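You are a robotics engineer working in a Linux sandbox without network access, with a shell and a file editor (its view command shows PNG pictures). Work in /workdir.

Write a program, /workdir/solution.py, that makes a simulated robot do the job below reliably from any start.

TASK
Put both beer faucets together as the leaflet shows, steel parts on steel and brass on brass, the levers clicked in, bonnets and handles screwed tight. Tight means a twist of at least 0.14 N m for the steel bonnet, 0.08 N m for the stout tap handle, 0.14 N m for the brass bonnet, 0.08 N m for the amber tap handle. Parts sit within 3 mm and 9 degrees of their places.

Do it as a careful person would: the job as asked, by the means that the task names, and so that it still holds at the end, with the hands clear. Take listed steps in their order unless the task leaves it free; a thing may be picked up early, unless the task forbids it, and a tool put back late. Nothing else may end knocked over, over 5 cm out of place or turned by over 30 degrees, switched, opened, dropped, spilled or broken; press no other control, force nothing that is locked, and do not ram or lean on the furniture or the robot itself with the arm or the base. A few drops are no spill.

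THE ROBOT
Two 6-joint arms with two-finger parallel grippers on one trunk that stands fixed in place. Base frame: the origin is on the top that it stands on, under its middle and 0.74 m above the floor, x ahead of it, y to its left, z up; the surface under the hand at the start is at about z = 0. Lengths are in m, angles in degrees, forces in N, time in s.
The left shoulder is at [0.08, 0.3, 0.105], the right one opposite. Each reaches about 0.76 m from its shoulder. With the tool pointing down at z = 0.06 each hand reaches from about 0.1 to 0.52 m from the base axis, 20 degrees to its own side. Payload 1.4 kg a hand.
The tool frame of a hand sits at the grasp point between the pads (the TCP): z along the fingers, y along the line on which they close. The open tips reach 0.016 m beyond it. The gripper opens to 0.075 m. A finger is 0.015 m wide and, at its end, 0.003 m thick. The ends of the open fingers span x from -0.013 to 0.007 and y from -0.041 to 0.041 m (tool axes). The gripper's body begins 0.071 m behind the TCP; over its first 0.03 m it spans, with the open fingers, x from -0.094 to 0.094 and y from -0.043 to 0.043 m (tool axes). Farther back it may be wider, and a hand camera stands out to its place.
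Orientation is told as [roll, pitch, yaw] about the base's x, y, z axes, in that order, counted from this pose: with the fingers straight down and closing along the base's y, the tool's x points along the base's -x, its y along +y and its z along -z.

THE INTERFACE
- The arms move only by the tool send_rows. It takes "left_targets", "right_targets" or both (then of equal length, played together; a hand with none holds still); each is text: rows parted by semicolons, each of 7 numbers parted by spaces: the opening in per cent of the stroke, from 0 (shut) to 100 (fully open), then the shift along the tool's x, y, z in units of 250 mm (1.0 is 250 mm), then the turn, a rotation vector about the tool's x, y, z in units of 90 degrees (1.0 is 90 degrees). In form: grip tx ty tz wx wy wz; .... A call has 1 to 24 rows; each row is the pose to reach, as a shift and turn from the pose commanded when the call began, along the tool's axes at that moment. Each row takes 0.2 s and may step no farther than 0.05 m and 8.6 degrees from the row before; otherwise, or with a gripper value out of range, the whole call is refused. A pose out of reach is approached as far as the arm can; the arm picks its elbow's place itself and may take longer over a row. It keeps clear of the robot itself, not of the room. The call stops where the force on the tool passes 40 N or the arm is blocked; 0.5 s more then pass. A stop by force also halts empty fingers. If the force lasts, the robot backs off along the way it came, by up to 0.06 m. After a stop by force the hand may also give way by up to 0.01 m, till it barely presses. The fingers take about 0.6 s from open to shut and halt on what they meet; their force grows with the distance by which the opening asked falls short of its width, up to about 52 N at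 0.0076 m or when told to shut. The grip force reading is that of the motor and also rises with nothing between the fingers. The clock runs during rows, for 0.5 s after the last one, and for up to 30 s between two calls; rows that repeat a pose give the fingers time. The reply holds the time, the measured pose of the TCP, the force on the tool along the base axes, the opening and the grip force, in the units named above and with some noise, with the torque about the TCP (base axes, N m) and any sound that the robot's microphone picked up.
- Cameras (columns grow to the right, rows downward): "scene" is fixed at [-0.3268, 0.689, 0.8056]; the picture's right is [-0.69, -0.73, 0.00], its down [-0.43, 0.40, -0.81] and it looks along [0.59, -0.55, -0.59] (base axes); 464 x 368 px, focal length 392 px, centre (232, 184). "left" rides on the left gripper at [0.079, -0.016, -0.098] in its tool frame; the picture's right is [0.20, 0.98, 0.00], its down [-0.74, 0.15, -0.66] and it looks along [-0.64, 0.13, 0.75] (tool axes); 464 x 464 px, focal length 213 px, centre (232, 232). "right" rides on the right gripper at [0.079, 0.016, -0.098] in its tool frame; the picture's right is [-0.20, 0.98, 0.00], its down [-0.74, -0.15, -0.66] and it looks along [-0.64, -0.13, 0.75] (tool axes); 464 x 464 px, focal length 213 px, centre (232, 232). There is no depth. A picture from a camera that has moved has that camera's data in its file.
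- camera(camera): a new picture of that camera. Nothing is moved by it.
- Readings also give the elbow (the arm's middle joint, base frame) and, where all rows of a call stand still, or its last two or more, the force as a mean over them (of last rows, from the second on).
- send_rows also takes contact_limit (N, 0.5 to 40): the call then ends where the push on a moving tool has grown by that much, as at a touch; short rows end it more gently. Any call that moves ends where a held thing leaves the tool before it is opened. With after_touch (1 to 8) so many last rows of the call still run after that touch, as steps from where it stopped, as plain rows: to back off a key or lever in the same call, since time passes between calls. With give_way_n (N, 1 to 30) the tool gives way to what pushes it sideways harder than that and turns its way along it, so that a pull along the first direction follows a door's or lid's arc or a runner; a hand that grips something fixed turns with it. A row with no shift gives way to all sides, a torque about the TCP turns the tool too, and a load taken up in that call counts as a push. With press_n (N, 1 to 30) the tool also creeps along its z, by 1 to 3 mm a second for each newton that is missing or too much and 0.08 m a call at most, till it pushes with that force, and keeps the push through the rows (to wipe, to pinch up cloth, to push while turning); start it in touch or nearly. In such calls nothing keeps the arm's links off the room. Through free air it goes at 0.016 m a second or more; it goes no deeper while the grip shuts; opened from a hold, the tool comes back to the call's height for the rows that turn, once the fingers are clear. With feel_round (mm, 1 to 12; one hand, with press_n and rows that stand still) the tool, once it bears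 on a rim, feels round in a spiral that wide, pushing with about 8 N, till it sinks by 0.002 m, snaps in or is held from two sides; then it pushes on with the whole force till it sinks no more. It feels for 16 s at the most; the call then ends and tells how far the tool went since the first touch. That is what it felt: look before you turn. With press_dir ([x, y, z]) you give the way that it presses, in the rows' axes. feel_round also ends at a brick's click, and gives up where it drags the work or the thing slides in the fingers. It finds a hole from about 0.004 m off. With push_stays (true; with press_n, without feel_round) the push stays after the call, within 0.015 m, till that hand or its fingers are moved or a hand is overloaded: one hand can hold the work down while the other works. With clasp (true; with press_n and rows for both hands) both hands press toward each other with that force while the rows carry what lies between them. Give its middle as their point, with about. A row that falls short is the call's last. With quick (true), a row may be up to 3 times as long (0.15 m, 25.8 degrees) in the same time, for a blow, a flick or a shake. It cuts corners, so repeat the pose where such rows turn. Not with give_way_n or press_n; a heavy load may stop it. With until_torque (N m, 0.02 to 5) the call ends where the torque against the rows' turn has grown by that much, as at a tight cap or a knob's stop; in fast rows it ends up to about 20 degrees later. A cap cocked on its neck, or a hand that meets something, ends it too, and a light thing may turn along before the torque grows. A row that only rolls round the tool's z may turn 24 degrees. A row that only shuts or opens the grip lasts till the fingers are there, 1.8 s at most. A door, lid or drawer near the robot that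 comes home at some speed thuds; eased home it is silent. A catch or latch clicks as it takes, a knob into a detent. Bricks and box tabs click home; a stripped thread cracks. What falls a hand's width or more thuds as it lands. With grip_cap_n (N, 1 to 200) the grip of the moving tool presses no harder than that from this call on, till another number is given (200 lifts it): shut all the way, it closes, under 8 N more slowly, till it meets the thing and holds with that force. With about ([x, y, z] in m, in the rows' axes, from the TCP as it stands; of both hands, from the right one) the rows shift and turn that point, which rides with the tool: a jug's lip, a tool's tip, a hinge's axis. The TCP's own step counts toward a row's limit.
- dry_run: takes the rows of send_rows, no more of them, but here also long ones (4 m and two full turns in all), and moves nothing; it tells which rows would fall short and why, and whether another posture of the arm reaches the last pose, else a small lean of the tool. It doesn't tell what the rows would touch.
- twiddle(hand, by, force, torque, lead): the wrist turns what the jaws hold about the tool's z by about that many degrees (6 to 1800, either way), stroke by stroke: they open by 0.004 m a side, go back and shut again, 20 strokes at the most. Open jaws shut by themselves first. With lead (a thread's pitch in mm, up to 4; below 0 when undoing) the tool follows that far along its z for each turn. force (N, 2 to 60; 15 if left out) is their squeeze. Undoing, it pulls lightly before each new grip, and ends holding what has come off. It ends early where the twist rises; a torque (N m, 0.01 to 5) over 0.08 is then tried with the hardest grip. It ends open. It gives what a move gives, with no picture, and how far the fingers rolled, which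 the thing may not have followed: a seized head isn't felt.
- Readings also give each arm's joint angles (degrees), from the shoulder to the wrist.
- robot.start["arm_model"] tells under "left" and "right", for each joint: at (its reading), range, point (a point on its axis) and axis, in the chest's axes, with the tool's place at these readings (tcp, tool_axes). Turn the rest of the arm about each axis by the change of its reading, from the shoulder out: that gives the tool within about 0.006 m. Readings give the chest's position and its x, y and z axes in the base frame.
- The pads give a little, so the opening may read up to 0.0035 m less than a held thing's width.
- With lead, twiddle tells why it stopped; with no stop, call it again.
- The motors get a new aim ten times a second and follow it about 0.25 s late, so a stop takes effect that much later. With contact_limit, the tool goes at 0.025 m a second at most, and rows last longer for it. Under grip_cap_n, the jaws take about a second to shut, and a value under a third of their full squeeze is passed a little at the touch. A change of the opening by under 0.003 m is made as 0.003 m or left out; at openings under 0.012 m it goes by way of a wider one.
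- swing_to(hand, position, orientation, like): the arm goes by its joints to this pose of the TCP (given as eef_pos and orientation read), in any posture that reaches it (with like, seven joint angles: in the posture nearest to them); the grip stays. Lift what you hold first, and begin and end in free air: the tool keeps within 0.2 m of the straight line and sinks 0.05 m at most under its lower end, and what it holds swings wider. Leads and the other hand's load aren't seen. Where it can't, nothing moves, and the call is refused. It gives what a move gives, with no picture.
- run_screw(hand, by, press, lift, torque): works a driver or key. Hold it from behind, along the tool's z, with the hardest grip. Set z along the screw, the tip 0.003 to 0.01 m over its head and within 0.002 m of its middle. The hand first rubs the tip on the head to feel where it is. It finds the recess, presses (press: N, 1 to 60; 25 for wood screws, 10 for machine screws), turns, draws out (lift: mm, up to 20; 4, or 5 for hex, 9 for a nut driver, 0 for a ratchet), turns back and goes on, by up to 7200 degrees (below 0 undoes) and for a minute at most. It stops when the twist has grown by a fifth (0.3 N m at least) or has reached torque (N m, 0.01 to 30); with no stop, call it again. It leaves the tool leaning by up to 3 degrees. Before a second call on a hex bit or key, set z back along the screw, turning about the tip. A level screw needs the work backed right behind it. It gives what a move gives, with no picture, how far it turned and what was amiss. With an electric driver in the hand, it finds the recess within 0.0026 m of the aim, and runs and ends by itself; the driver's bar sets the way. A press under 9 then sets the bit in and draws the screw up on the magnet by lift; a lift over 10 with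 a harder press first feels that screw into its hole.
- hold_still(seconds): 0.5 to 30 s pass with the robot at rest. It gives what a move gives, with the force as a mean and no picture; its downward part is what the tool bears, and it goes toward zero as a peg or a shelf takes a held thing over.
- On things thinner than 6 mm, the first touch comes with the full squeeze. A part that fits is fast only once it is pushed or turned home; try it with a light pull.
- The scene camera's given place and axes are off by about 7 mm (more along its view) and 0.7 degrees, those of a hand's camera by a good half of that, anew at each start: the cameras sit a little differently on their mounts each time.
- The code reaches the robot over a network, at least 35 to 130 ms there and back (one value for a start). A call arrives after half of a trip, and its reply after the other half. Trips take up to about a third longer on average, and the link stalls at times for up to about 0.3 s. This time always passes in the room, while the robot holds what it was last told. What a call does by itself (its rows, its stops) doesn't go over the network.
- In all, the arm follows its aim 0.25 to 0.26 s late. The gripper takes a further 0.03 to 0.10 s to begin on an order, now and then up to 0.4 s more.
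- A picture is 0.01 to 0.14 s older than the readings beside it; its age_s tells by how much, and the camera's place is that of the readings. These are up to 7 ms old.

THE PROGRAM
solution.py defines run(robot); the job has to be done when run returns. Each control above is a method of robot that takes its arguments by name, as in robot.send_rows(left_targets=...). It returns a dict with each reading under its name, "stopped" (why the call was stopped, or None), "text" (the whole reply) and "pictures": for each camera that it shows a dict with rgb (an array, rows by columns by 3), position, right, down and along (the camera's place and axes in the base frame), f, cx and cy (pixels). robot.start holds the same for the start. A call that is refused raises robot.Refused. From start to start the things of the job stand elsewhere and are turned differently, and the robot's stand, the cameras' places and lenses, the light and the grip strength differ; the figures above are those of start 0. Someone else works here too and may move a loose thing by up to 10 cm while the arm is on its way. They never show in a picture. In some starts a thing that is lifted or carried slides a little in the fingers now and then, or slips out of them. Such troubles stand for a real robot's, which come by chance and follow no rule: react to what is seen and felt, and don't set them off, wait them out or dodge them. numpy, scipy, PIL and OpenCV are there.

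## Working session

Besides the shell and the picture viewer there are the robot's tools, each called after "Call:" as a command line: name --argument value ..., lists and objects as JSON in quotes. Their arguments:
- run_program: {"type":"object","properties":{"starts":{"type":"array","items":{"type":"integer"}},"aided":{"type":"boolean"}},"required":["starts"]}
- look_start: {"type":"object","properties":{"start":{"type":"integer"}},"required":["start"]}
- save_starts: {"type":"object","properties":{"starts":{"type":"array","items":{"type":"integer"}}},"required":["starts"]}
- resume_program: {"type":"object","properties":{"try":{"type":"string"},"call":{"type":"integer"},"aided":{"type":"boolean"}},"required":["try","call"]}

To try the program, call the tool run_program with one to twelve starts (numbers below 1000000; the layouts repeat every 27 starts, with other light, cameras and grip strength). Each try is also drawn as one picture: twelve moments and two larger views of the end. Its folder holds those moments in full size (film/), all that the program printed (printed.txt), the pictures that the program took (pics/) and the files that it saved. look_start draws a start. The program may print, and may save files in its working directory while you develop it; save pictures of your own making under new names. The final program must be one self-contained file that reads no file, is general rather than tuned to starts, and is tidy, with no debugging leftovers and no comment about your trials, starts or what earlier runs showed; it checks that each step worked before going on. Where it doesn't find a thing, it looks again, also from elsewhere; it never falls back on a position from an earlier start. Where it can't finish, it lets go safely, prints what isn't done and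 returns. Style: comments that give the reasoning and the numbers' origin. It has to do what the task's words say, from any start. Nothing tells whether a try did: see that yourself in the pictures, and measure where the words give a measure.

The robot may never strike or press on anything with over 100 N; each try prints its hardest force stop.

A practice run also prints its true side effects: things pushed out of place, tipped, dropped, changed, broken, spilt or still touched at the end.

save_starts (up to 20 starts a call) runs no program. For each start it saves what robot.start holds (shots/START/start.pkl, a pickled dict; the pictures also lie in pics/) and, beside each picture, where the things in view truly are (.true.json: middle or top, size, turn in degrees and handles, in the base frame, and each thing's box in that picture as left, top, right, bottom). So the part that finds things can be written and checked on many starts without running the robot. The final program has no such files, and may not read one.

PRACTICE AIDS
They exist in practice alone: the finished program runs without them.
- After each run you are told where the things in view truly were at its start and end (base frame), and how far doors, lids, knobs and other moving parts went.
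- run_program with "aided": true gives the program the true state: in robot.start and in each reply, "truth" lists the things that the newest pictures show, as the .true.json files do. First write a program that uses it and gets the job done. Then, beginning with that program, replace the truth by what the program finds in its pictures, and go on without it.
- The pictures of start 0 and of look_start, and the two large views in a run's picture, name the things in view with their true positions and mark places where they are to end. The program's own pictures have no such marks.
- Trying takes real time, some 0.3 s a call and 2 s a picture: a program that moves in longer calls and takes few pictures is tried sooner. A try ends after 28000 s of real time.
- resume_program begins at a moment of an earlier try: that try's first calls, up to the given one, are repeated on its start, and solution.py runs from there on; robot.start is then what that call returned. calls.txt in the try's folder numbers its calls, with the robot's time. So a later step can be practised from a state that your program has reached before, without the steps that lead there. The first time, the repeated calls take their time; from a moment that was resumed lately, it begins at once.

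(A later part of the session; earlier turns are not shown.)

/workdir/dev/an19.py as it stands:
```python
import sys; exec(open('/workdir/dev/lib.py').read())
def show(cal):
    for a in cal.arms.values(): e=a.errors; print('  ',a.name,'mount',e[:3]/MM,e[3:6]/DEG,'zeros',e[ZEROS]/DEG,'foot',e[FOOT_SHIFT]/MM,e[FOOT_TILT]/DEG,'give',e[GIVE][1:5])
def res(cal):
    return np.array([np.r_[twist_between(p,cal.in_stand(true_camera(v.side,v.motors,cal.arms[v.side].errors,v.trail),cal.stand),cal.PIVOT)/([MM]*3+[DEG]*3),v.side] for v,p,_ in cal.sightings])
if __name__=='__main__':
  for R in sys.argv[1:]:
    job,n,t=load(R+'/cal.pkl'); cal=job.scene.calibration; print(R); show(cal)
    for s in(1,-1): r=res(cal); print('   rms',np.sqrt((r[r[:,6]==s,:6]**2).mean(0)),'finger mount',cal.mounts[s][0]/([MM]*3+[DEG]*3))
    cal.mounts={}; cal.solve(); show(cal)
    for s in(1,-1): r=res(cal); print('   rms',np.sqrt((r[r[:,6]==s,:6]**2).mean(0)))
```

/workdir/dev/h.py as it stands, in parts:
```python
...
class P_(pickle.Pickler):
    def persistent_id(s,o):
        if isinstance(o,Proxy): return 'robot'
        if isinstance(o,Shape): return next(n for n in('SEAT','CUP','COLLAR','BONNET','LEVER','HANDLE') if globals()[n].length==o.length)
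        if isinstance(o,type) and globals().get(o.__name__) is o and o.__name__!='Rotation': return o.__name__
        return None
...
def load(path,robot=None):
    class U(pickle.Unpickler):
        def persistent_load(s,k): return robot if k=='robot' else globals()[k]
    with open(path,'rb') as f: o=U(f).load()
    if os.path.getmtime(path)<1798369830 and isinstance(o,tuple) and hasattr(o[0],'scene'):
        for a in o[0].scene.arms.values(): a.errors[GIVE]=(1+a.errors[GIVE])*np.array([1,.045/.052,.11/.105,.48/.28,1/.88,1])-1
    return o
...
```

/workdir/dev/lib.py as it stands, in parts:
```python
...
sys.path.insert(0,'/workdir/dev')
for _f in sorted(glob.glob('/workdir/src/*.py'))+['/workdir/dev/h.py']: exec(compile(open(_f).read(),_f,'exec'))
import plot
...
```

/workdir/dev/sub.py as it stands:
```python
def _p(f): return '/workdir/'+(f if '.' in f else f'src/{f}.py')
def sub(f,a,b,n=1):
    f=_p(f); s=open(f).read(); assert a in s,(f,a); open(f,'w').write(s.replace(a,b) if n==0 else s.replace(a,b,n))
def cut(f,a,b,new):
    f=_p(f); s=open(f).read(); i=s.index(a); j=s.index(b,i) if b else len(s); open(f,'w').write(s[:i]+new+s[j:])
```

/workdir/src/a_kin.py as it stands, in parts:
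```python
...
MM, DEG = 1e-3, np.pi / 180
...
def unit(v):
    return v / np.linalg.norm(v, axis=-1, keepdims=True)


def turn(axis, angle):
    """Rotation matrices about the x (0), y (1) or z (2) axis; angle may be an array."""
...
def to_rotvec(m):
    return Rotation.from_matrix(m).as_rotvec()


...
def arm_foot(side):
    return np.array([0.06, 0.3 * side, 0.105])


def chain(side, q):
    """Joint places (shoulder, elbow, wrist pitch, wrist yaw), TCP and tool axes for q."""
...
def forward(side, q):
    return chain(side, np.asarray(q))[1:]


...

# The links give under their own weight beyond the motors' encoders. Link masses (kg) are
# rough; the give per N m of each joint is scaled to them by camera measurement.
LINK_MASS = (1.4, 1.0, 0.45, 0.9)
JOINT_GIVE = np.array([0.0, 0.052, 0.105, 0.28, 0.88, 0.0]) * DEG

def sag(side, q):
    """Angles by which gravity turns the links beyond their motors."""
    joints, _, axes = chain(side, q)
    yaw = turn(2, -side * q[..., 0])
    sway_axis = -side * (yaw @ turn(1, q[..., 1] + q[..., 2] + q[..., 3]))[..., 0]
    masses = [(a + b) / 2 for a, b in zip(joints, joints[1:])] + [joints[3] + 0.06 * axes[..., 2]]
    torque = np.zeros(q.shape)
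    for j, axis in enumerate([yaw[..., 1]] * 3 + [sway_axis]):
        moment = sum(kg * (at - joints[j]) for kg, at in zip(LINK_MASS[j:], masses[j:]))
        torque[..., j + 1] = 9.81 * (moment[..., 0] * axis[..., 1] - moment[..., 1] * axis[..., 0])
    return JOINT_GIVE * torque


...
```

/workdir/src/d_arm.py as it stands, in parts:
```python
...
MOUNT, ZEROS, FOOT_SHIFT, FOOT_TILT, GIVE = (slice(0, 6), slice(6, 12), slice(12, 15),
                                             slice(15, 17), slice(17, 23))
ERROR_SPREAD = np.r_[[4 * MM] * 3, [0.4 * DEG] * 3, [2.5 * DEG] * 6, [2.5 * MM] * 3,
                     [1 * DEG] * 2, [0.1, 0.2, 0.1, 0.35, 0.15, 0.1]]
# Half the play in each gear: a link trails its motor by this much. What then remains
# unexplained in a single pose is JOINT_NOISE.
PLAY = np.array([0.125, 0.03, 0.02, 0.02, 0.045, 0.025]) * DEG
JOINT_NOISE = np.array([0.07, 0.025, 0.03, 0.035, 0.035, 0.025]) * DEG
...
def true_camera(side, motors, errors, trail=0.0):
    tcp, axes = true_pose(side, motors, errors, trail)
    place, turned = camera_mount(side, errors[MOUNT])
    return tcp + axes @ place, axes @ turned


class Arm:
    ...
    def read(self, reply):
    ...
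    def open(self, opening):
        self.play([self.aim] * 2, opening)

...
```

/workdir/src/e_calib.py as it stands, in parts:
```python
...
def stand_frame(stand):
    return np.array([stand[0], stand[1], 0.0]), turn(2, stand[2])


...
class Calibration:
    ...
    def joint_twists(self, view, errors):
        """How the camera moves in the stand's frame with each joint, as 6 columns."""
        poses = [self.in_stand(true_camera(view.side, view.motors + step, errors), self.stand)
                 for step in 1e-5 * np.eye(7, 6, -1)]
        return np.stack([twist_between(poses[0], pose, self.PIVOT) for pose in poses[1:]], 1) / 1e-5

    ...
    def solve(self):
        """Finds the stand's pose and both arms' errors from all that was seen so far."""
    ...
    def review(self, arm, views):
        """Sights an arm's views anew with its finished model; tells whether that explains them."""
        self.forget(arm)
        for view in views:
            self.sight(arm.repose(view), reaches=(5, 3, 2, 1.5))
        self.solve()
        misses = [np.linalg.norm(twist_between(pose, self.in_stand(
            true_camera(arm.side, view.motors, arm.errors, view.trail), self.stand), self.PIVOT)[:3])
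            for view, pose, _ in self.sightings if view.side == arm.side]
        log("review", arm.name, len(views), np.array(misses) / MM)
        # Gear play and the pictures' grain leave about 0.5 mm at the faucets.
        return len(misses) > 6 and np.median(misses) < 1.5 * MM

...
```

View /workdir/tmp/m.png

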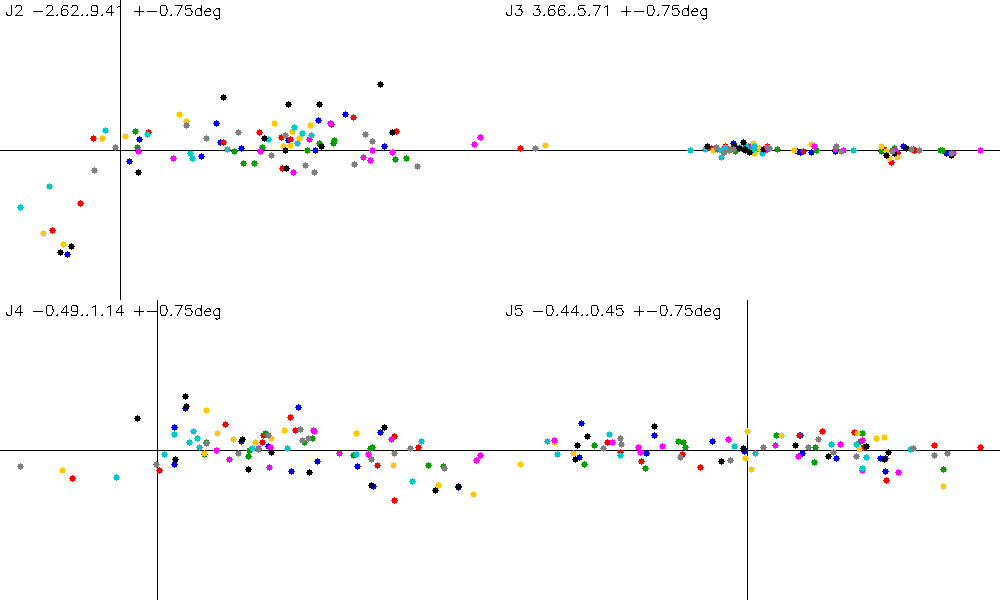

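```bash
cd /workdir; cat > dev/an22.py <<'E'
import sys; exec(open('/workdir/dev/lib.py').read())
from scipy.sparse import lil_matrix
D=[]
for R in sys.argv[1:]:
    job,n,t=load(R+'/cal.pkl'); cal=job.scene.calibration
    for side in(1,-1):
        S=[s for s in cal.sightings if s[0].side==side]; arm=cal.arms[side]; W=[]
        for v,_,info in S:
            noise=cal.joint_twists(v,arm.errors)*JOINT_NOISE; W.append(np.linalg.cholesky(np.linalg.inv(np.linalg.inv(info+np.eye(6))+noise@noise.T)).T)
        M=np.array([s[0].motors for s in S]); T=np.array([s[0].trail for s in S]); place,axes=stand_frame(cal.stand)
        P=np.array([s[1][0] for s in S])@axes.T+place; A=axes@np.array([s[1][1] for s in S])
        D.append((side,M,T,P,A,np.array(W),cal.mounts[side],arm.errors.copy(),place+cal.PIVOT,axes))
def torques(side,q,mass,cam):
    joints,_,axes=chain(side,q); yaw=turn(2,-side*q[...,0]); sway=-side*(yaw@turn(1,q[...,1]+q[...,2]+q[...,3]))[...,0]
    ms=[(a+b)/2 for a,b in zip(joints,joints[1:])]+[joints[3]+axes@cam]; tq=np.zeros(q.shape)
    for j,ax in enumerate([yaw[...,1]]*3+[sway]):
        m=sum(kg*(at-joints[j]) for kg,at in zip(mass[j:],ms[j:])); tq[...,j+1]=9.81*(m[...,0]*ax[...,1]-m[...,1]*ax[...,0])
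    return tq
NS=4+4+4+4+2+3+6; NA=17+5
def unpack(g):
    return dict(give=JOINT_GIVE[1:5]*(1+g[:4]*.7),play=(0.2+g[4:8]*.15)*DEG,off=np.array([-.8,0,0,0])+g[8:12]*[.5,.01,.05,.02],w=np.array([.3,.3,.05,.05])*np.exp(g[12:16]),cam=np.array([.02*g[16],0,.06+0*g[17]]),scale=g[18:21],trail=1+g[21:27])
def tw(g,x,d):
    side,M,T,P,A,W,(m,w),e0,piv,SA=d; u=unpack(g); e=np.r_[x[:17]*ERROR_SPREAD[:17],-np.ones(6)]; tq=torques(side,M,LINK_MASS,u['cam'])[:,1:5]; t=T*u['trail']; t[:,0]*=1+.5*x[21]
    t[:,1:5]+=u['give']*tq+u['play']*(1+.35*x[17:21])*np.tanh((tq-u['off'])/u['w'])
    p,a=true_camera(side,M,e,t); turned=a@A.transpose(0,2,1); r=np.c_[(p-piv-np.einsum('nij,nj->ni',turned,P-piv))@SA,to_rotvec(turned)@SA]
    return r,np.r_[x,w@(e[MOUNT]-m),np.einsum('nij,nj->ni',W,r).ravel()]
def f(z): return np.concatenate([z[:NS]]+[tw(z[:NS],x,d)[1] for x,d in zip(z[NS:].reshape(-1,NA),D)])
z=np.concatenate([np.zeros(NS)]+[np.r_[d[7][:17]/ERROR_SPREAD[:17],np.zeros(5)] for d in D])
n=[len(tw(z[:NS],x,d)[1]) for x,d in zip(z[NS:].reshape(-1,NA),D)]; sp=lil_matrix((NS+sum(n),len(z))); sp[:,:NS]=1; at=NS
for k,c in enumerate(n): sp[at:at+c,NS+k*NA:NS+(k+1)*NA]=1; at+=c
from scipy.optimize._numdiff import approx_derivative
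r=least_squares(f,z,lambda z:approx_derivative(f,z,method='2-point',sparsity=sp).toarray(),max_nfev=25); z=r.x; u=unpack(z[:NS]); print({k:(v/DEG if k in('give','play') else v).round(3).tolist() for k,v in u.items()})
for x,d in zip(z[NS:].reshape(-1,NA),D):
    t,res=tw(z[:NS],x,d); e=x[:17]*ERROR_SPREAD[:17]; print('cost %.0f'%(res@res),np.sqrt((t**2).mean(0))/([MM]*3+[DEG]*3),'mean',t.mean(0)[:3]/MM,'play',u['play']*(1+.35*x[17:21])/DEG,'%.2f'%(1+.5*x[21]),'z',e[ZEROS][1:3]/DEG,'foot',e[FOOT_SHIFT][2:]/MM,e[FOOT_TILT]/DEG)
E
time python3 dev/an22.py runs/070_*
```

```text
{'give': [0.055, 0.084, 0.165, 0.334], 'play': [0.396, 0.189, 0.19, 0.149], 'off': [-0.997, 0.0, 0.013, 0.015], 'w': [0.218, 0.3, 0.038, 0.027], 'cam': [-0.001, 0.0, 0.06], 'scale': [0.0, -0.0, 0.0], 'trail': [0.876, -0.297, -0.279, 0.921, 0.217, 0.437]}
cost 182 [0.59 0.63 0.45 0.13 0.23 0.12] mean [-0.09 -0.08 -0.09] play [0.4  0.19 0.19 0.1 ] 0.49 z [-0.09 -0.5 ] foot [0.93] [ 0.22 -1.07]
cost 114 [0.43 0.25 0.27 0.12 0.27 0.12] mean [ 0.02  0.05 -0.08] play [0.54 0.19 0.25 0.19] 0.82 z [ 0.04 -0.02] foot [-1.6] [-0.07 -1.37]
cost 94 [0.73 0.48 0.28 0.09 0.08 0.14] mean [ 0.1  -0.03 -0.02] play [0.39 0.19 0.19 0.13] 1.27 z [-0.81 -0.12] foot [-0.24] [ 0.05 -0.55]
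cost 146 [0.45 0.48 0.17 0.08 0.11 0.19] mean [ 0.03  0.11 -0.01] play [0.39 0.19 0.21 0.22] 1.20 z [-0.77 -0.26] foot [-2.82] [ 0.13 -0.41]
cost 88 [0.52 0.39 0.3  0.12 0.09 0.09] mean [ 0.03 -0.08 -0.03] play [0.4  0.19 0.19 0.05] 1.01 z [-0.1  -1.17] foot [-4.89] [ 0.29 -0.87]
cost 57 [0.38 0.36 0.21 0.06 0.08 0.1 ] mean [-0.02  0.04 -0.03] play [0.24 0.19 0.16 0.08] 1.06 z [-0.21 -0.44] foot [-0.59] [-0.13 -0.65]
cost 161 [0.64 0.57 0.32 0.13 0.18 0.15] mean [-0.09 -0.1  -0.03] play [0.45 0.19 0.04 0.13] 0.60 z [-0.31 -0.45] foot [1.66] [ 0.31 -0.83]
cost 99 [0.61 0.29 0.21 0.08 0.12 0.15] mean [-0.12  0.   -0.  ] play [0.4  0.19 0.14 0.11] 0.94 z [-0.06 -0.04] foot [-0.89] [-0.25 -1.14]
real	0m3.640s
user	0m5.178s
sys	0m0.064s
```

```bash
cd /workdir; python3 - <<'E'
s=open('dev/an22.py').read()
s=s.replace("NA=17+5","NA=17+5+12; EX=os.environ.get('EX','')").replace("np.zeros(5)]","np.zeros(17)]")
s=s.replace("    p,a=true_camera(side,M,e,t);","""    y=x[22:]
    if EX=='gear': t+=(M-M.mean(0))*y[:6]*0.005
    if EX=='ecc': t+=(np.sin(M)*y[:6]+np.cos(M)*y[6:])*0.3*DEG
    if EX=='ecc2': t+=(np.sin(2*M)*y[:6]+np.cos(2*M)*y[6:])*0.15*DEG
    if EX=='give': t[:,1:5]+=u['give']*tq*y[:4]*.5
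    if EX=='trail': t+=T/PLAY*y[:6]*.1*DEG
    if EX=='j6': t[:,5]+=0.2*DEG*y[0]*np.tanh(((forward(side,M)[1][:,2,1])*side-0.2*y[1])/0.05)
    p,a=true_camera(side,M,e,t)
    if EX=='len':
        J,_,ax=chain(side,M); p=p+unit(J[1]-J[0])*y[0]*2*MM+unit(J[2]-J[1])*y[1]*2*MM+unit(J[3]-J[2])*y[2]*2*MM+ax@y[3:6]*2*MM+unit((J[0]-arm_foot(side)))*y[6]*2*MM+turn(2,-side*M[:,0])[...,1]*y[7]*2*MM
    pass;""").replace("pass; turned","turned").replace("""'z',e[ZEROS][1:3]/DEG,'foot',e[FOOT_SHIFT][2:]/MM,e[FOOT_TILT]/DEG)""","x[22:30].round(1))").replace("'mean',t.mean(0)[:3]/MM,","")
open('dev/an22.py','w').write(s)
E
for e in gear ecc ecc2 give trail j6 len; do echo $e; EX=$e python3 dev/an22.py runs/070_*; done
```

```text
gear
{'give': [0.06, 0.095, 0.213, 0.554], 'play': [0.372, 0.189, 0.132, 0.12], 'off': [-0.99, -0.0, 0.056, 0.018], 'w': [0.166, 0.3, 0.005, 0.003], 'cam': [-0.004, 0.0, 0.06], 'scale': [0.0, 0.0, 0.0], 'trail': [1.02, -0.305, -0.391, 0.869, 0.2, -0.032]}
cost 152 [0.62 0.49 0.42 0.11 0.22 0.1 ] play [0.34 0.19 0.15 0.09] 0.40 [-0.8  0.2  0.1  0.8  0.   0.2  0.   0. ]
cost 104 [0.4  0.3  0.25 0.12 0.25 0.12] play [0.48 0.19 0.16 0.14] 0.76 [-0.  -0.2 -0.6 -0.4 -0.1  0.  -0.  -0. ]
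cost 83 [0.73 0.44 0.23 0.07 0.09 0.14] play [0.37 0.19 0.13 0.11] 1.20 [-0.  -0.9 -0.4 -0.2  0.2  0.1 -0.   0. ]
cost 103 [0.3  0.37 0.23 0.09 0.12 0.13] play [0.44 0.19 0.14 0.18] 1.54 [ 0.3 -0.7 -0.4  0.  -0.1 -0.3 -0.  -0. ]
cost 81 [0.53 0.39 0.29 0.1  0.09 0.1 ] play [0.37 0.19 0.13 0.08] 0.87 [-0.3 -0.2  0.  -0.1  0.5 -0.   0.  -0. ]
cost 52 [0.39 0.34 0.17 0.05 0.07 0.1 ] play [0.24 0.19 0.12 0.05] 0.82 [-0.1 -0.3 -0.5 -0.5 -0.1 -0.   0.   0. ]
cost 143 [0.62 0.53 0.28 0.12 0.19 0.13] play [0.4  0.19 0.06 0.1 ] 0.69 [ 0.1  0.7  0.2  0.2 -0.2 -0.2 -0.  -0. ]
cost 95 [0.62 0.29 0.17 0.08 0.11 0.14] play [0.37 0.19 0.09 0.09] 0.81 [ 0.  -0.4 -0.2  0.1  0.4 -0.1  0.   0. ]
ecc
{'give': [0.058, 0.092, 0.218, 0.617], 'play': [0.384, 0.189, 0.129, 0.104], 'off': [-0.992, -0.0, 0.056, 0.023], 'w': [0.195, 0.3, 0.006, 0.011], 'cam': [-0.005, 0.0, 0.06], 'scale': [0.0, -0.0, -0.0], 'trail': [0.909, -0.312, -0.323, 0.777, 0.11, 0.255]}
cost 147 [0.57 0.48 0.4  0.11 0.22 0.11] play [0.33 0.19 0.14 0.09] 0.49 [-1.5  0.3  0.1  0.2 -0.9  0.3 -0.3  0.1]
cost 95 [0.36 0.27 0.24 0.11 0.25 0.13] play [0.52 0.19 0.16 0.12] 0.80 [ 0.5 -0.1  0.3 -0.5  0.2  0.1  0.5 -0.8]
cost 74 [0.69 0.42 0.11 0.07 0.09 0.12] play [0.38 0.19 0.13 0.09] 1.25 [-0.4 -0.7 -0.1  0.8  1.1  0.1 -0.3 -1.3]
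cost 113 [0.41 0.43 0.19 0.08 0.12 0.14] play [0.44 0.19 0.13 0.15] 1.39 [ 0.  -0.9  0.3  0.4  0.7 -0.5 -0.4  0.1]
cost 72 [0.46 0.4  0.23 0.08 0.09 0.09] play [0.38 0.19 0.13 0.08] 0.92 [ 0.3 -0.   0.4  0.5  1.4 -0.   0.4 -0.1]
cost 47 [0.39 0.34 0.14 0.05 0.07 0.1 ] play [0.24 0.19 0.13 0.05] 0.87 [-0.3 -0.2  0.4 -0.4 -0.8 -0.   0.  -0.2]
cost 135 [0.62 0.52 0.31 0.11 0.18 0.15] play [0.41 0.19 0.06 0.09] 0.77 [-0.5  0.5 -0.1  0.2 -0.7 -0.3 -0.3  0.1]
cost 95 [0.65 0.3  0.17 0.08 0.1  0.13] play [0.39 0.19 0.09 0.09] 0.89 [ 0.  -0.4 -0.2  0.7 -0.  -0.1 -0.   0.1]
ecc2
{'give': [0.051, 0.114, 0.226, 0.597], 'play': [0.4, 0.187, 0.126, 0.137], 'off': [-0.996, -0.0, 0.049, 0.018], 'w': [0.219, 0.3, 0.017, 0.005], 'cam': [-0.003, 0.0, 0.06], 'scale': [0.0, 0.0, 0.0], 'trail': [0.862, -0.408, -0.224, 0.687, -0.055, 0.202]}
cost 152 [0.57 0.51 0.35 0.11 0.23 0.13] play [0.37 0.19 0.14 0.11] 0.53 [-0.7  0.4  0.4 -0.4  0.3 -0.6  1.1  0.6]
cost 95 [0.33 0.24 0.23 0.11 0.26 0.11] play [0.56 0.19 0.15 0.16] 0.79 [ 0.5  0.3  0.5 -0.3 -0.  -0.  -0.1 -0.8]
cost 71 [0.67 0.43 0.1  0.08 0.08 0.15] play [0.4  0.19 0.12 0.1 ] 1.32 [-0.3 -0.5  0.5  1.1 -0.2 -0.2  0.3 -1.1]
cost 115 [0.34 0.38 0.18 0.09 0.12 0.18] play [0.42 0.19 0.13 0.21] 1.23 [-0.3 -1.3  0.5  0.5 -0.7  0.5  0.1 -0.4]
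cost 72 [0.43 0.4  0.22 0.09 0.1  0.09] play [0.4  0.19 0.13 0.09] 0.91 [ 0.7  0.1 -0.4  0.4 -1.2  0.  -0.1 -0.1]
cost 50 [0.39 0.33 0.15 0.05 0.08 0.1 ] play [0.24 0.19 0.12 0.04] 0.93 [-0.2  0.1  0.3  0.2  0.3  0.1  0.3 -0.3]
cost 140 [0.65 0.52 0.3  0.12 0.17 0.14] play [0.44 0.19 0.06 0.1 ] 0.72 [-0.4  0.4 -0.1  0.2 -0.1  1.   0.3  0. ]
cost 89 [0.57 0.28 0.16 0.08 0.11 0.16] play [0.4  0.19 0.09 0.13] 1.03 [ 0.2 -0.4  0.4  0.8 -0.9  0.3 -0.  -0.1]
give
{'give': [0.06, 0.1, 0.194, 0.409], 'play': [0.376, 0.187, 0.195, 0.133], 'off': [-0.991, -0.0, 0.014, 0.016], 'w': [0.187, 0.3, 0.045, 0.024], 'cam': [-0.001, 0.0, 0.06], 'scale': [-0.0, -0.0, -0.0], 'trail': [0.894, -0.254, -0.208, 1.085, 0.234, 0.392]}
cost 178 [0.57 0.63 0.4  0.12 0.24 0.12] play [0.36 0.19 0.21 0.1 ] 0.49 [ 0.4  0.1 -1.1 -0.2  0.   0.  -0.  -0. ]
cost 109 [0.43 0.27 0.24 0.12 0.26 0.12] play [0.51 0.19 0.25 0.16] 0.84 [ 0.3 -0.7  0.4  0.6 -0.  -0.  -0.   0. ]
cost 89 [0.74 0.46 0.23 0.07 0.08 0.14] play [0.37 0.19 0.19 0.11] 1.31 [-0.6 -0.2  0.1  0.1 -0.  -0.  -0.  -0. ]
cost 144 [0.42 0.48 0.18 0.08 0.1  0.19] play [0.41 0.19 0.22 0.2 ] 1.17 [-0.6 -0.4 -0.8 -0.3 -0.  -0.  -0.  -0. ]
cost 84 [0.54 0.38 0.28 0.1  0.09 0.09] play [0.38 0.19 0.2  0.06] 0.98 [-0.2 -0.1  0.6 -0.6 -0.  -0.   0.   0. ]
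cost 57 [0.39 0.35 0.2  0.06 0.08 0.1 ] play [0.24 0.19 0.15 0.07] 1.07 [ 0.   0.2  0.2  0.2  0.   0.  -0.   0. ]
cost 157 [0.62 0.57 0.29 0.12 0.18 0.14] play [0.4  0.19 0.05 0.12] 0.62 [ 0.5  0.7 -0.8  0.   0.  -0.   0.  -0. ]
cost 98 [0.61 0.29 0.19 0.08 0.12 0.15] play [0.38 0.19 0.14 0.11] 0.93 [-0.3 -0.3 -0.2 -0.8  0.   0.   0.   0. ]
trail
{'give': [0.055, 0.083, 0.169, 0.356], 'play': [0.391, 0.189, 0.209, 0.148], 'off': [-0.969, 0.0, 0.016, 0.017], 'w': [0.238, 0.3, 0.038, 0.028], 'cam': [-0.002, 0.0, 0.06], 'scale': [-0.0, 0.0, 0.0], 'trail': [0.845, 0.459, 0.676, 1.047, 0.532, 0.85]}
cost 176 [0.6  0.64 0.41 0.12 0.22 0.12] play [0.41 0.19 0.21 0.11] 0.87 [-0.5 -0.3 -0.1 -0.1 -0.3  0.3 -0.  -0. ]
cost 105 [0.44 0.23 0.29 0.12 0.27 0.12] play [0.53 0.19 0.26 0.2 ] 0.91 [-0.3  0.  -0.3 -0.1 -0.6 -0.4  0.   0. ]
cost 92 [0.72 0.45 0.26 0.1  0.08 0.14] play [0.39 0.19 0.21 0.13] 1.10 [ 0.4 -0.1 -0.  -0.1 -0.1 -0.1 -0.  -0. ]
cost 134 [0.43 0.45 0.15 0.09 0.11 0.18] play [0.37 0.19 0.23 0.21] 1.07 [ 0.3 -0.1 -0.1  0.6 -0.3 -0.2  0.  -0. ]
cost 84 [0.51 0.37 0.3  0.12 0.09 0.09] play [0.39 0.19 0.21 0.05] 1.03 [ 0.1 -0.3 -0.2  0.3  0.1 -0.2  0.   0. ]
cost 54 [0.4  0.35 0.17 0.05 0.08 0.11] play [0.24 0.19 0.18 0.07] 1.03 [ 0.1 -0.4 -0.2 -0.3 -0.  -0.1  0.  -0. ]
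cost 154 [0.63 0.54 0.31 0.12 0.17 0.12] play [0.43 0.19 0.04 0.12] 0.90 [-0.4 -0.2 -0.5  0.1 -0.   0.4 -0.  -0. ]
cost 91 [0.59 0.28 0.17 0.07 0.13 0.14] play [0.41 0.19 0.16 0.11] 0.99 [-0.  -0.3 -0.1 -0.2  0.2 -0.3  0.   0. ]
j6
{'give': [0.058, 0.081, 0.173, 0.38], 'play': [0.394, 0.191, 0.208, 0.145], 'off': [-0.993, 0.0, 0.015, 0.013], 'w': [0.206, 0.3, 0.039, 0.025], 'cam': [-0.002, 0.0, 0.06], 'scale': [0.0, 0.0, -0.0], 'trail': [0.879, -0.295, -0.235, 0.949, 0.273, 0.279]}
cost 180 [0.57 0.62 0.46 0.12 0.23 0.12] play [0.39 0.19 0.21 0.09] 0.48 [-0.2 -0.1 -0.  -0.  -0.  -0.   0.  -0. ]
cost 111 [0.43 0.27 0.25 0.12 0.26 0.12] play [0.54 0.19 0.26 0.18] 0.83 [-0.1 -0.1  0.  -0.  -0.  -0.   0.   0. ]
cost 88 [0.74 0.49 0.25 0.09 0.07 0.15] play [0.39 0.19 0.21 0.14] 1.25 [ 0.3 -0.1 -0.   0.   0.   0.  -0.   0. ]
cost 135 [0.43 0.46 0.18 0.08 0.1  0.16] play [0.39 0.19 0.24 0.22] 1.24 [ 0.4 -0.  -0.  -0.  -0.   0.  -0.   0. ]
cost 83 [0.52 0.39 0.29 0.12 0.09 0.08] play [0.39 0.19 0.21 0.06] 1.01 [ 0.2  0.1  0.  -0.   0.  -0.   0.   0. ]
cost 51 [0.36 0.38 0.2  0.06 0.09 0.12] play [0.25 0.19 0.18 0.07] 1.05 [ 0.4  0.3 -0.  -0.   0.  -0.  -0.  -0. ]
cost 158 [0.63 0.59 0.31 0.13 0.18 0.14] play [0.45 0.19 0.04 0.13] 0.65 [ 0.2  0.6  0.  -0.  -0.   0.   0.   0. ]
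cost 98 [0.61 0.28 0.21 0.08 0.12 0.14] play [0.4  0.19 0.15 0.1 ] 0.92 [-0.1  0.3  0.   0.   0.   0.   0.   0. ]
len
{'give': [0.057, 0.089, 0.277, 0.385], 'play': [0.407, 0.191, 0.149, 0.134], 'off': [-1.009, 0.0, 0.02, 0.015], 'w': [0.197, 0.3, 0.038, 0.028], 'cam': [-0.002, 0.0, 0.06], 'scale': [-0.0, 0.0, -0.0], 'trail': [0.842, -0.172, -0.216, 0.633, 0.247, 0.47]}
cost 117 [0.54 0.39 0.4  0.12 0.24 0.11] play [0.44 0.19 0.14 0.07] 0.48 [ 0.7  0.8  0.3  0.2  0.1  1.3  0.2 -0.6]
cost 97 [0.4  0.24 0.21 0.1  0.25 0.11] play [0.5  0.19 0.2  0.18] 0.84 [-0.   0.1  0.1 -0.  -0.1  0.6 -0.1  0.1]
cost 79 [0.68 0.47 0.25 0.08 0.09 0.14] play [0.4  0.19 0.15 0.12] 1.31 [-0.  -0.   0.   0.1 -0.   0.5  0.5  0.1]
cost 120 [0.45 0.44 0.18 0.07 0.11 0.18] play [0.4  0.19 0.15 0.19] 1.25 [-0.7  0.2 -0.4 -0.2 -0.1  0.2 -0.1  0.1]
cost 68 [0.45 0.32 0.31 0.11 0.09 0.1 ] play [0.41 0.19 0.15 0.09] 0.94 [0.4 0.2 0.2 0.  0.  0.9 0.1 0.2]
cost 41 [0.37 0.37 0.13 0.05 0.06 0.1 ] play [0.22 0.19 0.13 0.08] 1.00 [-0.4 -0.2 -0.3  0.1 -0.  -0.  -0.3 -0.1]
cost 135 [0.61 0.46 0.34 0.12 0.19 0.14] play [0.51 0.19 0.06 0.11] 0.56 [ 0.3 -0.  -0.  -0.1 -0.   0.7  0.8 -0.4]
cost 89 [0.57 0.26 0.21 0.08 0.1  0.15] play [0.42 0.19 0.12 0.09] 0.93 [ 0.3  0.   0.4  0.1  0.   0.4  0.2 -0.1]
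```

```bash
cd /workdir; cat > tmp/e.py <<'E'
exec(open('dev/sub.py').read())
cut('a_kin','# The links give under their own weight','def sag(side','''# Beyond the motors' encoders the links give under their own weight, and fall to one side of
# their gears' play as the torque passes JOINT_BALANCE (N m), give or take JOINT_STICK. The
# link masses (kg) are rough; the other figures are fitted to camera measurements with them.
LINK_MASS = (1.4, 1.0, 0.45, 0.9)
JOINT_GIVE = np.array([0.0, 0.056, 0.09, 0.19, 0.4, 0.0]) * DEG  # for each N m
JOINT_FALL = np.array([0.0, 0.39, 0.0, 0.19, 0.14, 0.0]) * DEG
JOINT_BALANCE = np.array([0.0, -1.0, 0.0, 0.015, 0.015, 0.0])
JOINT_STICK = np.array([1.0, 0.22, 1.0, 0.04, 0.03, 1.0])


''')
sub('a_kin','    return JOINT_GIVE * torque\n','    return JOINT_GIVE * torque + JOINT_FALL * np.tanh((torque - JOINT_BALANCE) / JOINT_STICK)\n')
sub('d_arm','[0.1, 0.2, 0.1, 0.35, 0.15, 0.1]]','[0.2] * 6]')
sub('d_arm','''# Half the play in each gear: a link trails its motor by this much. What then remains
# unexplained in a single pose is JOINT_NOISE.
PLAY = np.array([0.125, 0.03, 0.02, 0.02, 0.045, 0.025]) * DEG''','''# A link that its weight doesn't hold to one side trails its motor by this much. What then
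# remains unexplained in a single pose is JOINT_NOISE.
PLAY = np.array([0.115, 0.0, 0.0, 0.02, 0.01, 0.01]) * DEG''')
sub('e_calib','''        # Gear play and the pictures' grain leave about 0.5 mm at the faucets.
        return len(misses) > 6 and np.median(misses) < 1.5 * MM''','''        # Gear play and the pictures' grain leave about 0.6 mm at the faucets.
        return len(misses) > 6 and np.median(misses) < 1.8 * MM''')
cut('dev/h.py','    if os.path.getmtime(path)<','    return o','''    if os.path.getmtime(path)<%d and isinstance(o,tuple) and hasattr(o[0],'scene'):
        G=globals(); keep=G['JOINT_GIVE'],G['JOINT_FALL']; q=np.random.default_rng(0).uniform([0,-10,70,30,50,-90],[90,50,130,85,130,90],(300,6))*DEG
        for a in o[0].scene.arms.values():
            G['JOINT_GIVE'],G['JOINT_FALL']=np.array([0,.052,.105,.28,.88,0] if '/070_' in path else [0,.045,.11,.48,1,0])*DEG,0; old=sag(a.side,q)*(1+a.errors[GIVE]); G['JOINT_GIVE'],G['JOINT_FALL']=keep; new=sag(a.side,q)
            for j in range(1,5): k,c=np.polyfit(new[:,j],old[:,j],1); a.errors[ZEROS][j]+=c; a.errors[GIVE][j]=k-1
'''%__import__('time').time())
E
python3 tmp/e.py; cat > tmp/a.py <<'E'
exec(open('/workdir/dev/an19.py').read().split("if __name__")[0])
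for R in sorted(glob.glob('runs/070_*')):
    job,n,t=load(R+'/cal.pkl'); cal=job.scene.calibration
    for v,_,_ in cal.sightings: v.trail=np.clip(v.trail,-PLAY,PLAY)
    cal.solve(); show(cal)
    for s in(1,-1): r=res(cal); print('   rms',np.sqrt((r[r[:,6]==s,:6]**2).mean(0)),np.linalg.norm(r[r[:,6]==s,:3],axis=1).round(1))
E
python3 tmp/a.py
```

```text
   left mount [-5.34 -0.83  6.07] [-0.02 -0.16  0.37] zeros [ 1.66 -0.15 -0.25 -4.46 -2.02 -2.3 ] foot [-0.36 -3.77  1.18] [ 0.27 -1.09] give [ 0.04 -0.05 -0.12 -0.23]
   right mount [-2.56  1.07 -0.14] [-0.04  0.38 -0.02] zeros [-2.23 -0.02  0.22  1.12  0.53 -7.63] foot [ 0.35  3.78 -1.49] [-0.09 -1.37] give [ 0.26 -0.09  0.13  0.16]
   rms [0.75 0.65 0.5  0.11 0.24 0.14] [0.6 0.2 0.3 1.8 1.1 2.1 0.9 0.7 0.8 1.8 0.5 0.6]
   rms [0.48 0.25 0.24 0.12 0.26 0.12] [0.7 0.5 0.6 0.2 1.3 0.5 0.4 0.4 0.6 0.6 0.3 0.3]
   left mount [-0.69  0.16  0.15] [ 0.26  0.32 -0.37] zeros [ 1.74 -0.68 -0.02 -2.38  0.26  0.23] foot [-0.39  0.84 -0.33] [ 0.03 -0.54] give [-0.14  0.02  0.03 -0.1 ]
   right mount [-3.78  2.35  2.58] [-0.11  0.05  0.11] zeros [-2.59 -0.79 -0.14  2.21 -2.25  2.41] foot [ 0.39 -0.81 -3.13] [ 0.11 -0.43] give [ 0.01 -0.03 -0.03  0.21]
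   rms [0.75 0.45 0.21 0.08 0.08 0.14] [0.4 0.2 0.4 0.9 0.7 0.8 0.7 1.  0.7 1.2 0.1 2. ]
   rms [0.48 0.52 0.18 0.07 0.09 0.19] [0.8 0.6 0.8 0.9 0.4 0.4 0.6 0.7 0.2 1.  0.7 1.1]
   left mount [-5.    0.08 -1.83] [-0.19  0.22 -0.31] zeros [-1.53 -0.03 -1.05  2.58 -2.13 -2.  ] foot [ 0.17  1.59 -4.94] [ 0.27 -0.88] give [-0.04  0.02  0.1  -0.42]
   right mount [ 0.08 -1.2   0.35] [0.04 0.21 0.26] zeros [ 0.47 -0.18 -0.28 -0.51 -1.07  0.55] foot [-0.17 -1.53 -0.61] [-0.11 -0.67] give [-0.27 -0.01 -0.12 -0.26]
   rms [0.56 0.39 0.3  0.11 0.09 0.09] [1.1 0.3 0.6 1.  0.2 0.5 0.3 0.9 0.7 0.7 1.2 0.6]
   rms [0.4  0.37 0.22 0.06 0.08 0.1 ] [1.  0.7 0.2 0.3 0.6 0.8 0.2 0.5 0.2 0.8 0.4 0.6]
   left mount [0.31 0.55 2.49] [0.07 0.09 0.07] zeros [ 1.64 -0.25 -0.31 -4.31 -1.94 -2.29] foot [-0.35 -3.4   1.58] [ 0.27 -0.89] give [ 0.1   0.06 -0.57 -0.06]
   right mount [ 3.06  2.73 -8.54] [ 0.11 -0.11 -0.54] zeros [-2.15 -0.    0.13  1.1   0.52 -7.72] foot [ 0.34  3.41 -0.79] [-0.24 -1.14] give [-0.05  0.02 -0.19 -0.2 ]
   rms [0.7  0.59 0.31 0.13 0.19 0.16] [0.9 0.6 0.2 1.6 1.  0.8 0.6 0.6 1.1 1.3 0.7 1.3]
   rms [0.63 0.3  0.21 0.08 0.12 0.15] [1.1 0.3 1.2 0.2 0.2 0.5 1.5 0.4 0.7 0.1 0.7 0.4 0.2]
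```

```bash
cd /workdir; grep -H MISHAP runs/0[56]*/log.txt | cut -c1-190 | awk -F: '{c[$1]++; if(c[$1]<=3) print}'; grep -h "^hold" runs/06*/log.txt | awk '{gsub(/[\[\]]/," "); a=$2<0?-$2:$2; b=$4<0?-$4:$4; if(a>2||b>2) print}' | head -30
```

```text
runs/056_start2/log.txt:MISHAP 269 the second seat wasn't in the jaws (0.0 mm) | take < fetch < place < fit 
runs/056_start2/log.txt:MISHAP 337 no hand can get at the steel lever | fetch < place < fit < insist 
runs/056_start2/log.txt:MISHAP 337 no hand can get at the steel lever | fetch < place < fit < insist 
runs/056_start3/log.txt:MISHAP 243 the first seat isn't where it lay | take < fetch < place < fit 
runs/056_start3/log.txt:MISHAP 445 no hand can get at the first cup | fetch < place < fit < insist 
runs/056_start3/log.txt:MISHAP 445 no hand can get at the first cup | fetch < place < fit < insist 
runs/056_start4/log.txt:MISHAP 306 the steel lever has left its faucet | take_hold < click < fit < insist 
runs/056_start4/log.txt:MISHAP 328 no hand can get at the steel lever | fetch < place < fit < insist 
runs/056_start4/log.txt:MISHAP 328 no hand can get at the steel lever | fetch < place < fit < insist 
runs/058_start2/log.txt:MISHAP 242 the second seat isn't where it was seen | inspect < take < fetch < place 
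runs/058_start3/log.txt:MISHAP 447 the right hand was stopped: right hand out of reach, approached as far as the arm can | trace < glide < reach_down < take 
runs/058_start3/log.txt:MISHAP 468 the right hand was stopped: right hand out of reach, approached as far as the arm can | trace < glide < shift < take 
runs/058_start3/log.txt:MISHAP 846 the second cup wasn't in the jaws (10.8 mm) | take < fetch < place < fit 
runs/058_start4/log.txt:MISHAP 211 the second seat isn't where it was seen | inspect < take < fetch < place 
runs/058_start4/log.txt:MISHAP 279 the second seat isn't where it was seen | inspect < take < fetch < place 
runs/058_start4/log.txt:MISHAP 483 the left hand was stopped: stopped in row 4 (left hand): the held thing left the tool; the commanded pose is now the measured one | trace < glide < shift <
runs/058_start5/log.txt:MISHAP 269 the right hand was stopped: right hand out of reach, approached as far as the arm can | trace < glide < reach_down < take 
runs/058_start5/log.txt:MISHAP 287 the right hand was stopped: right hand out of reach, approached as far as the arm can | trace < glide < reach_down < take 
runs/058_start5/log.txt:MISHAP 307 the right hand was stopped: right hand out of reach, approached as far as the arm can | trace < glide < reach_down < take 
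runs/058_start6/log.txt:MISHAP 358 the second seat won't go on | lower < place < fit < insist 
runs/058_start8/log.txt:MISHAP 486 the left hand was stopped: left hand out of reach, approached as far as the arm can | trace < glide < reach_down < take 
runs/061_start11/log.txt:MISHAP 337 the steel lever has left its faucet | take_hold < click < fit < insist 
runs/061_start11/log.txt:MISHAP 365 the steel lever isn't where it was seen | inspect < take < fetch < place 
runs/061_start11/log.txt:MISHAP 400 the steel lever isn't where it was seen | inspect < take < fetch < place 
runs/061_start13/log.txt:MISHAP 678 the brass bonnet was moved | take < fetch < place < fit 
runs/061_start3/log.txt:MISHAP 344 the steel lever has left its faucet | take_hold < click < fit < insist 
runs/061_start3/log.txt:MISHAP 368 the steel lever isn't where it was seen | inspect < make_room < fetch < place 
runs/061_start3/log.txt:MISHAP 405 the steel lever isn't where it was seen | inspect < take < fetch < place 
runs/064_start11/log.txt:MISHAP 826 the brass collar is where no hand can get at it | make_room < fetch < place < fit 
runs/064_start11/log.txt:MISHAP 861 the brass collar is where no hand can get at it | make_room < fetch < place < fit 
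runs/064_start11/log.txt:MISHAP 1184 the brass collar can't be found | search < fit < insist 
runs/064_start3/log.txt:MISHAP 459 the first cup is where no hand can get at it | make_room < fetch < place < fit 
runs/064_start3/log.txt:MISHAP 535 the second cup can't be taken in a way that suits its faucet | fetch < place < fit < insist 
runs/064_start3/log.txt:MISHAP 550 the second cup is where no hand can get at it | make_room < fetch < place < fit 
runs/064_start5/log.txt:MISHAP 198 the second seat isn't where it was seen | inspect < take < fetch < place 
runs/064_start5/log.txt:MISHAP 1113 the amber handle slipped out | check_grip < bring_over < place < fit 
runs/066_start3/log.txt:MISHAP 486 the first cup can't be taken in a way that suits its faucet | fetch < place < fit < insist 
runs/066_start3/log.txt:MISHAP 493 the first cup is where no hand can get at it | make_room < fetch < place < fit 
runs/066_start3/log.txt:MISHAP 535 the second cup is where no hand can get at it | make_room < fetch < place < fit 
runs/069_start30/log.txt:MISHAP 956 the right hand was stopped: stopped in row 20 (right hand): the held thing left the tool; the commanded pose is now the measured one | trace < stroke < ru
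runs/069_start30/log.txt:MISHAP 995 the right hand was stopped: stopped in row 15 (right hand): the held thing left the tool; the commanded pose is now the measured one | trace < stroke < ru
runs/069_start30/log.txt:MISHAP 1084 the right hand was stopped: stopped in row 2 (right hand): the held thing left the tool; the commanded pose is now the measured one | trace < stroke < fe
runs/069_start31/log.txt:MISHAP 253 the second seat isn't where it was seen | inspect < take < fetch < place 
runs/069_start31/log.txt:MISHAP 409 a move was refused (row 1 steps farther than a row can; nothing moved) | play < lodge < place < fit 
runs/069_start31/log.txt:MISHAP 409 the steel lever slipped out | check_grip < get_free < recover 
runs/069_start38/log.txt:MISHAP 205 the second seat was moved | take < fetch < place < fit 
hold   2.15  0.   -0.12   0.62 
hold   1.24 -0.    2.32   0.28 
hold   0.8  0.  -2.1   0.41 
hold  -3.02 -0.    0.02   0.39 
hold  0.26 0.   2.06   0.63 
hold  -1.39  0.    2.3    0.29 
hold  -1.52 -0.    4.19   0.6 
hold  -2.21  0.    1.41   0.35 
hold  -1.65  0.    2.95   0.56 
hold   0.89  0.   -2.2    0.52 
hold  -2.26 -0.    1.3    0.31 
hold  -1.52  0.    3.     0.59 
hold  -2.88  0.    0.91   0.34 
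hold  -2.49  0.    2.41   0.34 
hold  -0.98 -0.    2.69   0.39 
hold  0.25 0.   4.06   0.66 
hold   1.27  0.   -2.5    0.32 
hold  1.17 0.   2.94   0.35 
hold   2.04 -0.    0.87   0.18 
```

```bash
cd /workdir; grep -H "slipped\|left the tool" runs/0[4-6]*/log.txt runs/0[4-6]*/printed.txt | cut -c1-210 | sort -u | head -30; grep -B12 -A6 "MISHAP 483" runs/058_start4/log.txt | cut -c1-200; grep -B12 -A3 "MISHAP 1113" runs/064_start5/log.txt | cut -c1-200
```

```text
runs/058_start4/log.txt:MISHAP 483 the left hand was stopped: stopped in row 4 (left hand): the held thing left the tool; the commanded pose is now the measured one | trace < glide < shift < take 
runs/058_start4/printed.txt:Mishap: the left hand was stopped: stopped in row 4 (left hand): the held thing left the tool; the commanded pose is now the measured one.
runs/058_start4/printed.txt:Mishap: the stout handle slipped out.
runs/064_start3/log.txt:MISHAP 1005 the amber handle slipped out | check_grip < set_aside < move_aside < search 
runs/064_start3/log.txt:the right arm was stopped on its way: stopped in row 5 (right hand): the held thing left the tool; the commanded pose is now the measured one
runs/064_start3/printed.txt:Mishap: the amber handle slipped out.
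runs/064_start5/log.txt:MISHAP 1113 the amber handle slipped out | check_grip < bring_over < place < fit 
runs/064_start5/log.txt:the right arm was stopped on its way: stopped in row 6 (right hand): the held thing left the tool; the commanded pose is now the measured one
runs/064_start5/printed.txt:Mishap: the amber handle slipped out.
runs/066_start3/log.txt:MISHAP 1011 the amber handle slipped out | check_grip < set_aside < move_aside < search 
runs/066_start3/log.txt:the right arm was stopped on its way: stopped in row 6 (right hand): the held thing left the tool; the commanded pose is now the measured one
runs/066_start3/printed.txt:Mishap: the amber handle slipped out.
runs/069_start30/log.txt:MISHAP 1084 the right hand was stopped: stopped in row 2 (right hand): the held thing left the tool; the commanded pose is now the measured one | trace < stroke < felt_stroke < tighten 
runs/069_start30/log.txt:MISHAP 956 the right hand was stopped: stopped in row 20 (right hand): the held thing left the tool; the commanded pose is now the measured one | trace < stroke < run_down < screw 
runs/069_start30/log.txt:MISHAP 995 the right hand was stopped: stopped in row 15 (right hand): the held thing left the tool; the commanded pose is now the measured one | trace < stroke < run_down < screw 
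runs/069_start30/printed.txt:Mishap: the right hand was stopped: stopped in row 15 (right hand): the held thing left the tool; the commanded pose is now the measured one.
runs/069_start30/printed.txt:Mishap: the right hand was stopped: stopped in row 2 (right hand): the held thing left the tool; the commanded pose is now the measured one.
runs/069_start30/printed.txt:Mishap: the right hand was stopped: stopped in row 20 (right hand): the held thing left the tool; the commanded pose is now the measured one.
runs/069_start31/log.txt:MISHAP 409 the steel lever slipped out | check_grip < get_free < recover 
runs/069_start31/printed.txt:Mishap: the steel lever slipped out.
find stout handle 0.58 [341.92 435.57   7.41] [-0.44 -0.88  0.18]
find brass bonnet 0.47 [366.64 154.66   1.4 ] [ 0. -0.  1.]
find brass lever 0.62 [298.03 285.13  16.43] [-0.95 -0.24 -0.19]
find brass collar 0.50 [ 114.12 -177.38    2.27] [-0.  0.  1.]
find first cup 0.54 [112.52 132.93   2.42] [-0.  0.  1.]
find second cup 0.48 [ 196.4  -231.08    2.21] [0. 0. 1.]
find steel bonnet 0.78 [ 256.33 -305.55    0.55] [-0. -0.  1.]
find steel lever 0.73 [187.26 -35.19   9.56] [-0.92 -0.38 -0.08]
find second seat 0.25 [188.73 195.73   2.6 ] [0. 0. 1.]
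find steel collar 0.76 [189.21 195.95  -2.41] [0. 0. 1.]
refit stout handle [ 1.73 -0.22  3.3 ] [0.47 0.38]
refit stout handle [-0.64 -0.42  0.59] [0.44 0.35 0.47]
MISHAP 483 the left hand was stopped: stopped in row 4 (left hand): the held thing left the tool; the commanded pose is now the measured one | trace < glide < shift < take 
find stout handle 0.52 [343.45 431.02   9.71] [-0.49 -0.86  0.15]
find second seat 0.18 [295.26 367.9    0.04] [ 0. -0.  1.]
robot [4.61 0.28 0.  ] -2.608199886188492
find amber handle 0.78 [ 481.95 -243.48    9.76] [-0.81  0.59  0.05]
find stout handle 0.47 [343.98 432.01  12.82] [-0.48 -0.87  0.14]
find brass bonnet 0.47 [367.09 155.01   2.4 ] [-0.  0.  1.]
   rel (226, -105.0, 4, [0.186, 0.053, 0.207])
  done [0.185, 0.06, 0.207] 0 [ 4.22 -1.07 -0.8 ]
CK 11 1087
===== 11 handle brass call 1087 t 1839.9
amber handle right lean 64 merit 0.37 
refit amber handle [-1.44 -0.56 -0.9 ] [0.62 0.59]
refit amber handle [ 0.57 -0.94  3.14] [0.61 0.58 0.76]
felt 1.1 seen 3.5
hold [ 1.44 -0.   -0.62] [0.62]
  true hold [-0.8  -2.23  3.34] tilt 87/87
the right arm was stopped on its way: stopped in row 6 (right hand): the held thing left the tool; the commanded pose is now the measured one
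spurned [ 48.21 -42.69 125.43  35.93  64.88 -11.45]
MISHAP 1113 the amber handle slipped out | check_grip < bring_over < place < fit 
find amber handle 0.70 [ 323.16 -351.3    16.79] [-0.59  0.8   0.08]
amber handle right lean 64 merit 0.42 
refit amber handle [0.34 0.49 4.93] [0.73 0.64]
```

```bash
cd /workdir; sed -n '/===== 6/,/===== 8/p' runs/069_start30/log.txt | cut -c1-170 | grep -v "^find\|^refit\|true\|rel"; grep -h "^left" runs/069_start29/log.txt | head -40 | tr '\n' ';'
```

```text
===== 6 bonnet steel call 719 t 1086.5
steel bonnet right lean 22 merit 0.77 
felt -0.4 seen -0.6
reached [-0.25 -0.24 -0.22] False False
hold [ 1.27  0.   -2.5 ] [0.32]
sink [0. 0.] [-1.61 -0.2  11.59]
sink [0. 0.] [-1.96 -0.24 -2.54]
left 970 width 30.4 
left 820 width 30.4 
left 670 width 30.4 
left 520 width 30.4 
left 370 width 30.4 
left 220 width 30.4 
left 70 width 30.1 
left -80 width 30.4 
twists [0.25] idle 0.10 right lean 22 [82.5 37.5] 
twists [0.25 0.25] idle 0.11 right lean 22 [82.5 37.5] 
  done [0.235, 0.01, 0.132] 0 [-2.77 -0.8  -0.6 ]
CK 7 862
===== 7 bonnet brass call 862 t 1350.8
brass bonnet left lean 29 merit 0.89 
felt 0.7 seen 1.4
reached [-0.09  0.25  0.04] False False
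hold [-0.05  0.   -0.85] [0.64]
sink [0. 0.] [-0.63  0.05  9.09]
sink [0. 0.] [-1.02  0.2  -2.45]
left 970 width 30.1 
left 820 width 30.1 
left 670 width 30.4 
left 520 width 30.1 
left 370 width 30.1 
left 220 width 30.1 
left 70 width 30.1 
MISHAP 956 the right hand was stopped: stopped in row 20 (right hand): the held thing left the tool; the commanded pose is now the measured one | trace < stroke < run_dow
left 970 width 30.4 
left 820 width 30.4 
left 670 width 30.4 
left 520 width 30.4 
MISHAP 995 the right hand was stopped: stopped in row 15 (right hand): the held thing left the tool; the commanded pose is now the measured one | trace < stroke < run_dow
left 970 width 29.1 
left 820 width 30.4 
left 670 width 21.4 
left 520 width 28.5 
left 370 width 30.4 
left 220 width 30.4 
left 70 width 28.8 
left -80 width 30.4 
MISHAP 1084 the right hand was stopped: stopped in row 2 (right hand): the held thing left the tool; the commanded pose is now the measured one | trace < stroke < felt_st
left 970 width 30.1 
left 820 width 30.4 
left 670 width 30.4 
left 520 width 30.4 
left 370 width 30.4 
left 220 width 30.4 
left 70 width 30.4 
left -80 width 30.4 
twists [0.26] idle 0.11 right lean 22 [67.5 22.5] 
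twists [0.26 0.28] idle 0.09 right lean 22 [67.5 22.5] 
  done [0.235, -0.11, 0.132] 0 [-3.1 -0.8 -0.6]
CK 8 1191
===== 8 collar steel call 1191 t 2044.7
left 970 width 30.7 ;left 820 width 30.4 ;left 670 width 30.4 ;left 520 width 30.1 ;left 370 width 30.1 ;left 220 width 30.4 ;left 70 width 30.1 ;left -80 width 30.4 ;left 970 width 30.7 ;left 820 width 30.4 ;left 670 width 30.7 ;left 520 width 30.4 ;left 370 width 30.4 ;left 220 width 30.1 ;left 70 width 30.1 ;left -80 width 30.7 ;left 1000 width 25.4 ;left 880 width 25.1 ;left 760 width 26.0 ;left 640 width 25.4 ;left 520 width 25.1 ;left 400 width 26.0 ;left 280 width 26.0 ;left 160 width 25.1 ;left 40 width 26.4 ;left -80 width 26.0 ;left 1000 width 25.1 ;left 880 width 25.1 ;left 760 width 25.7 ;left 640 width 26.0 ;left 520 width 25.4 ;left 400 width 26.0 ;left 280 width 26.4 ;left 160 width 25.4 ;left 40 width 26.0 ;left -80 width 25.7 ;
```

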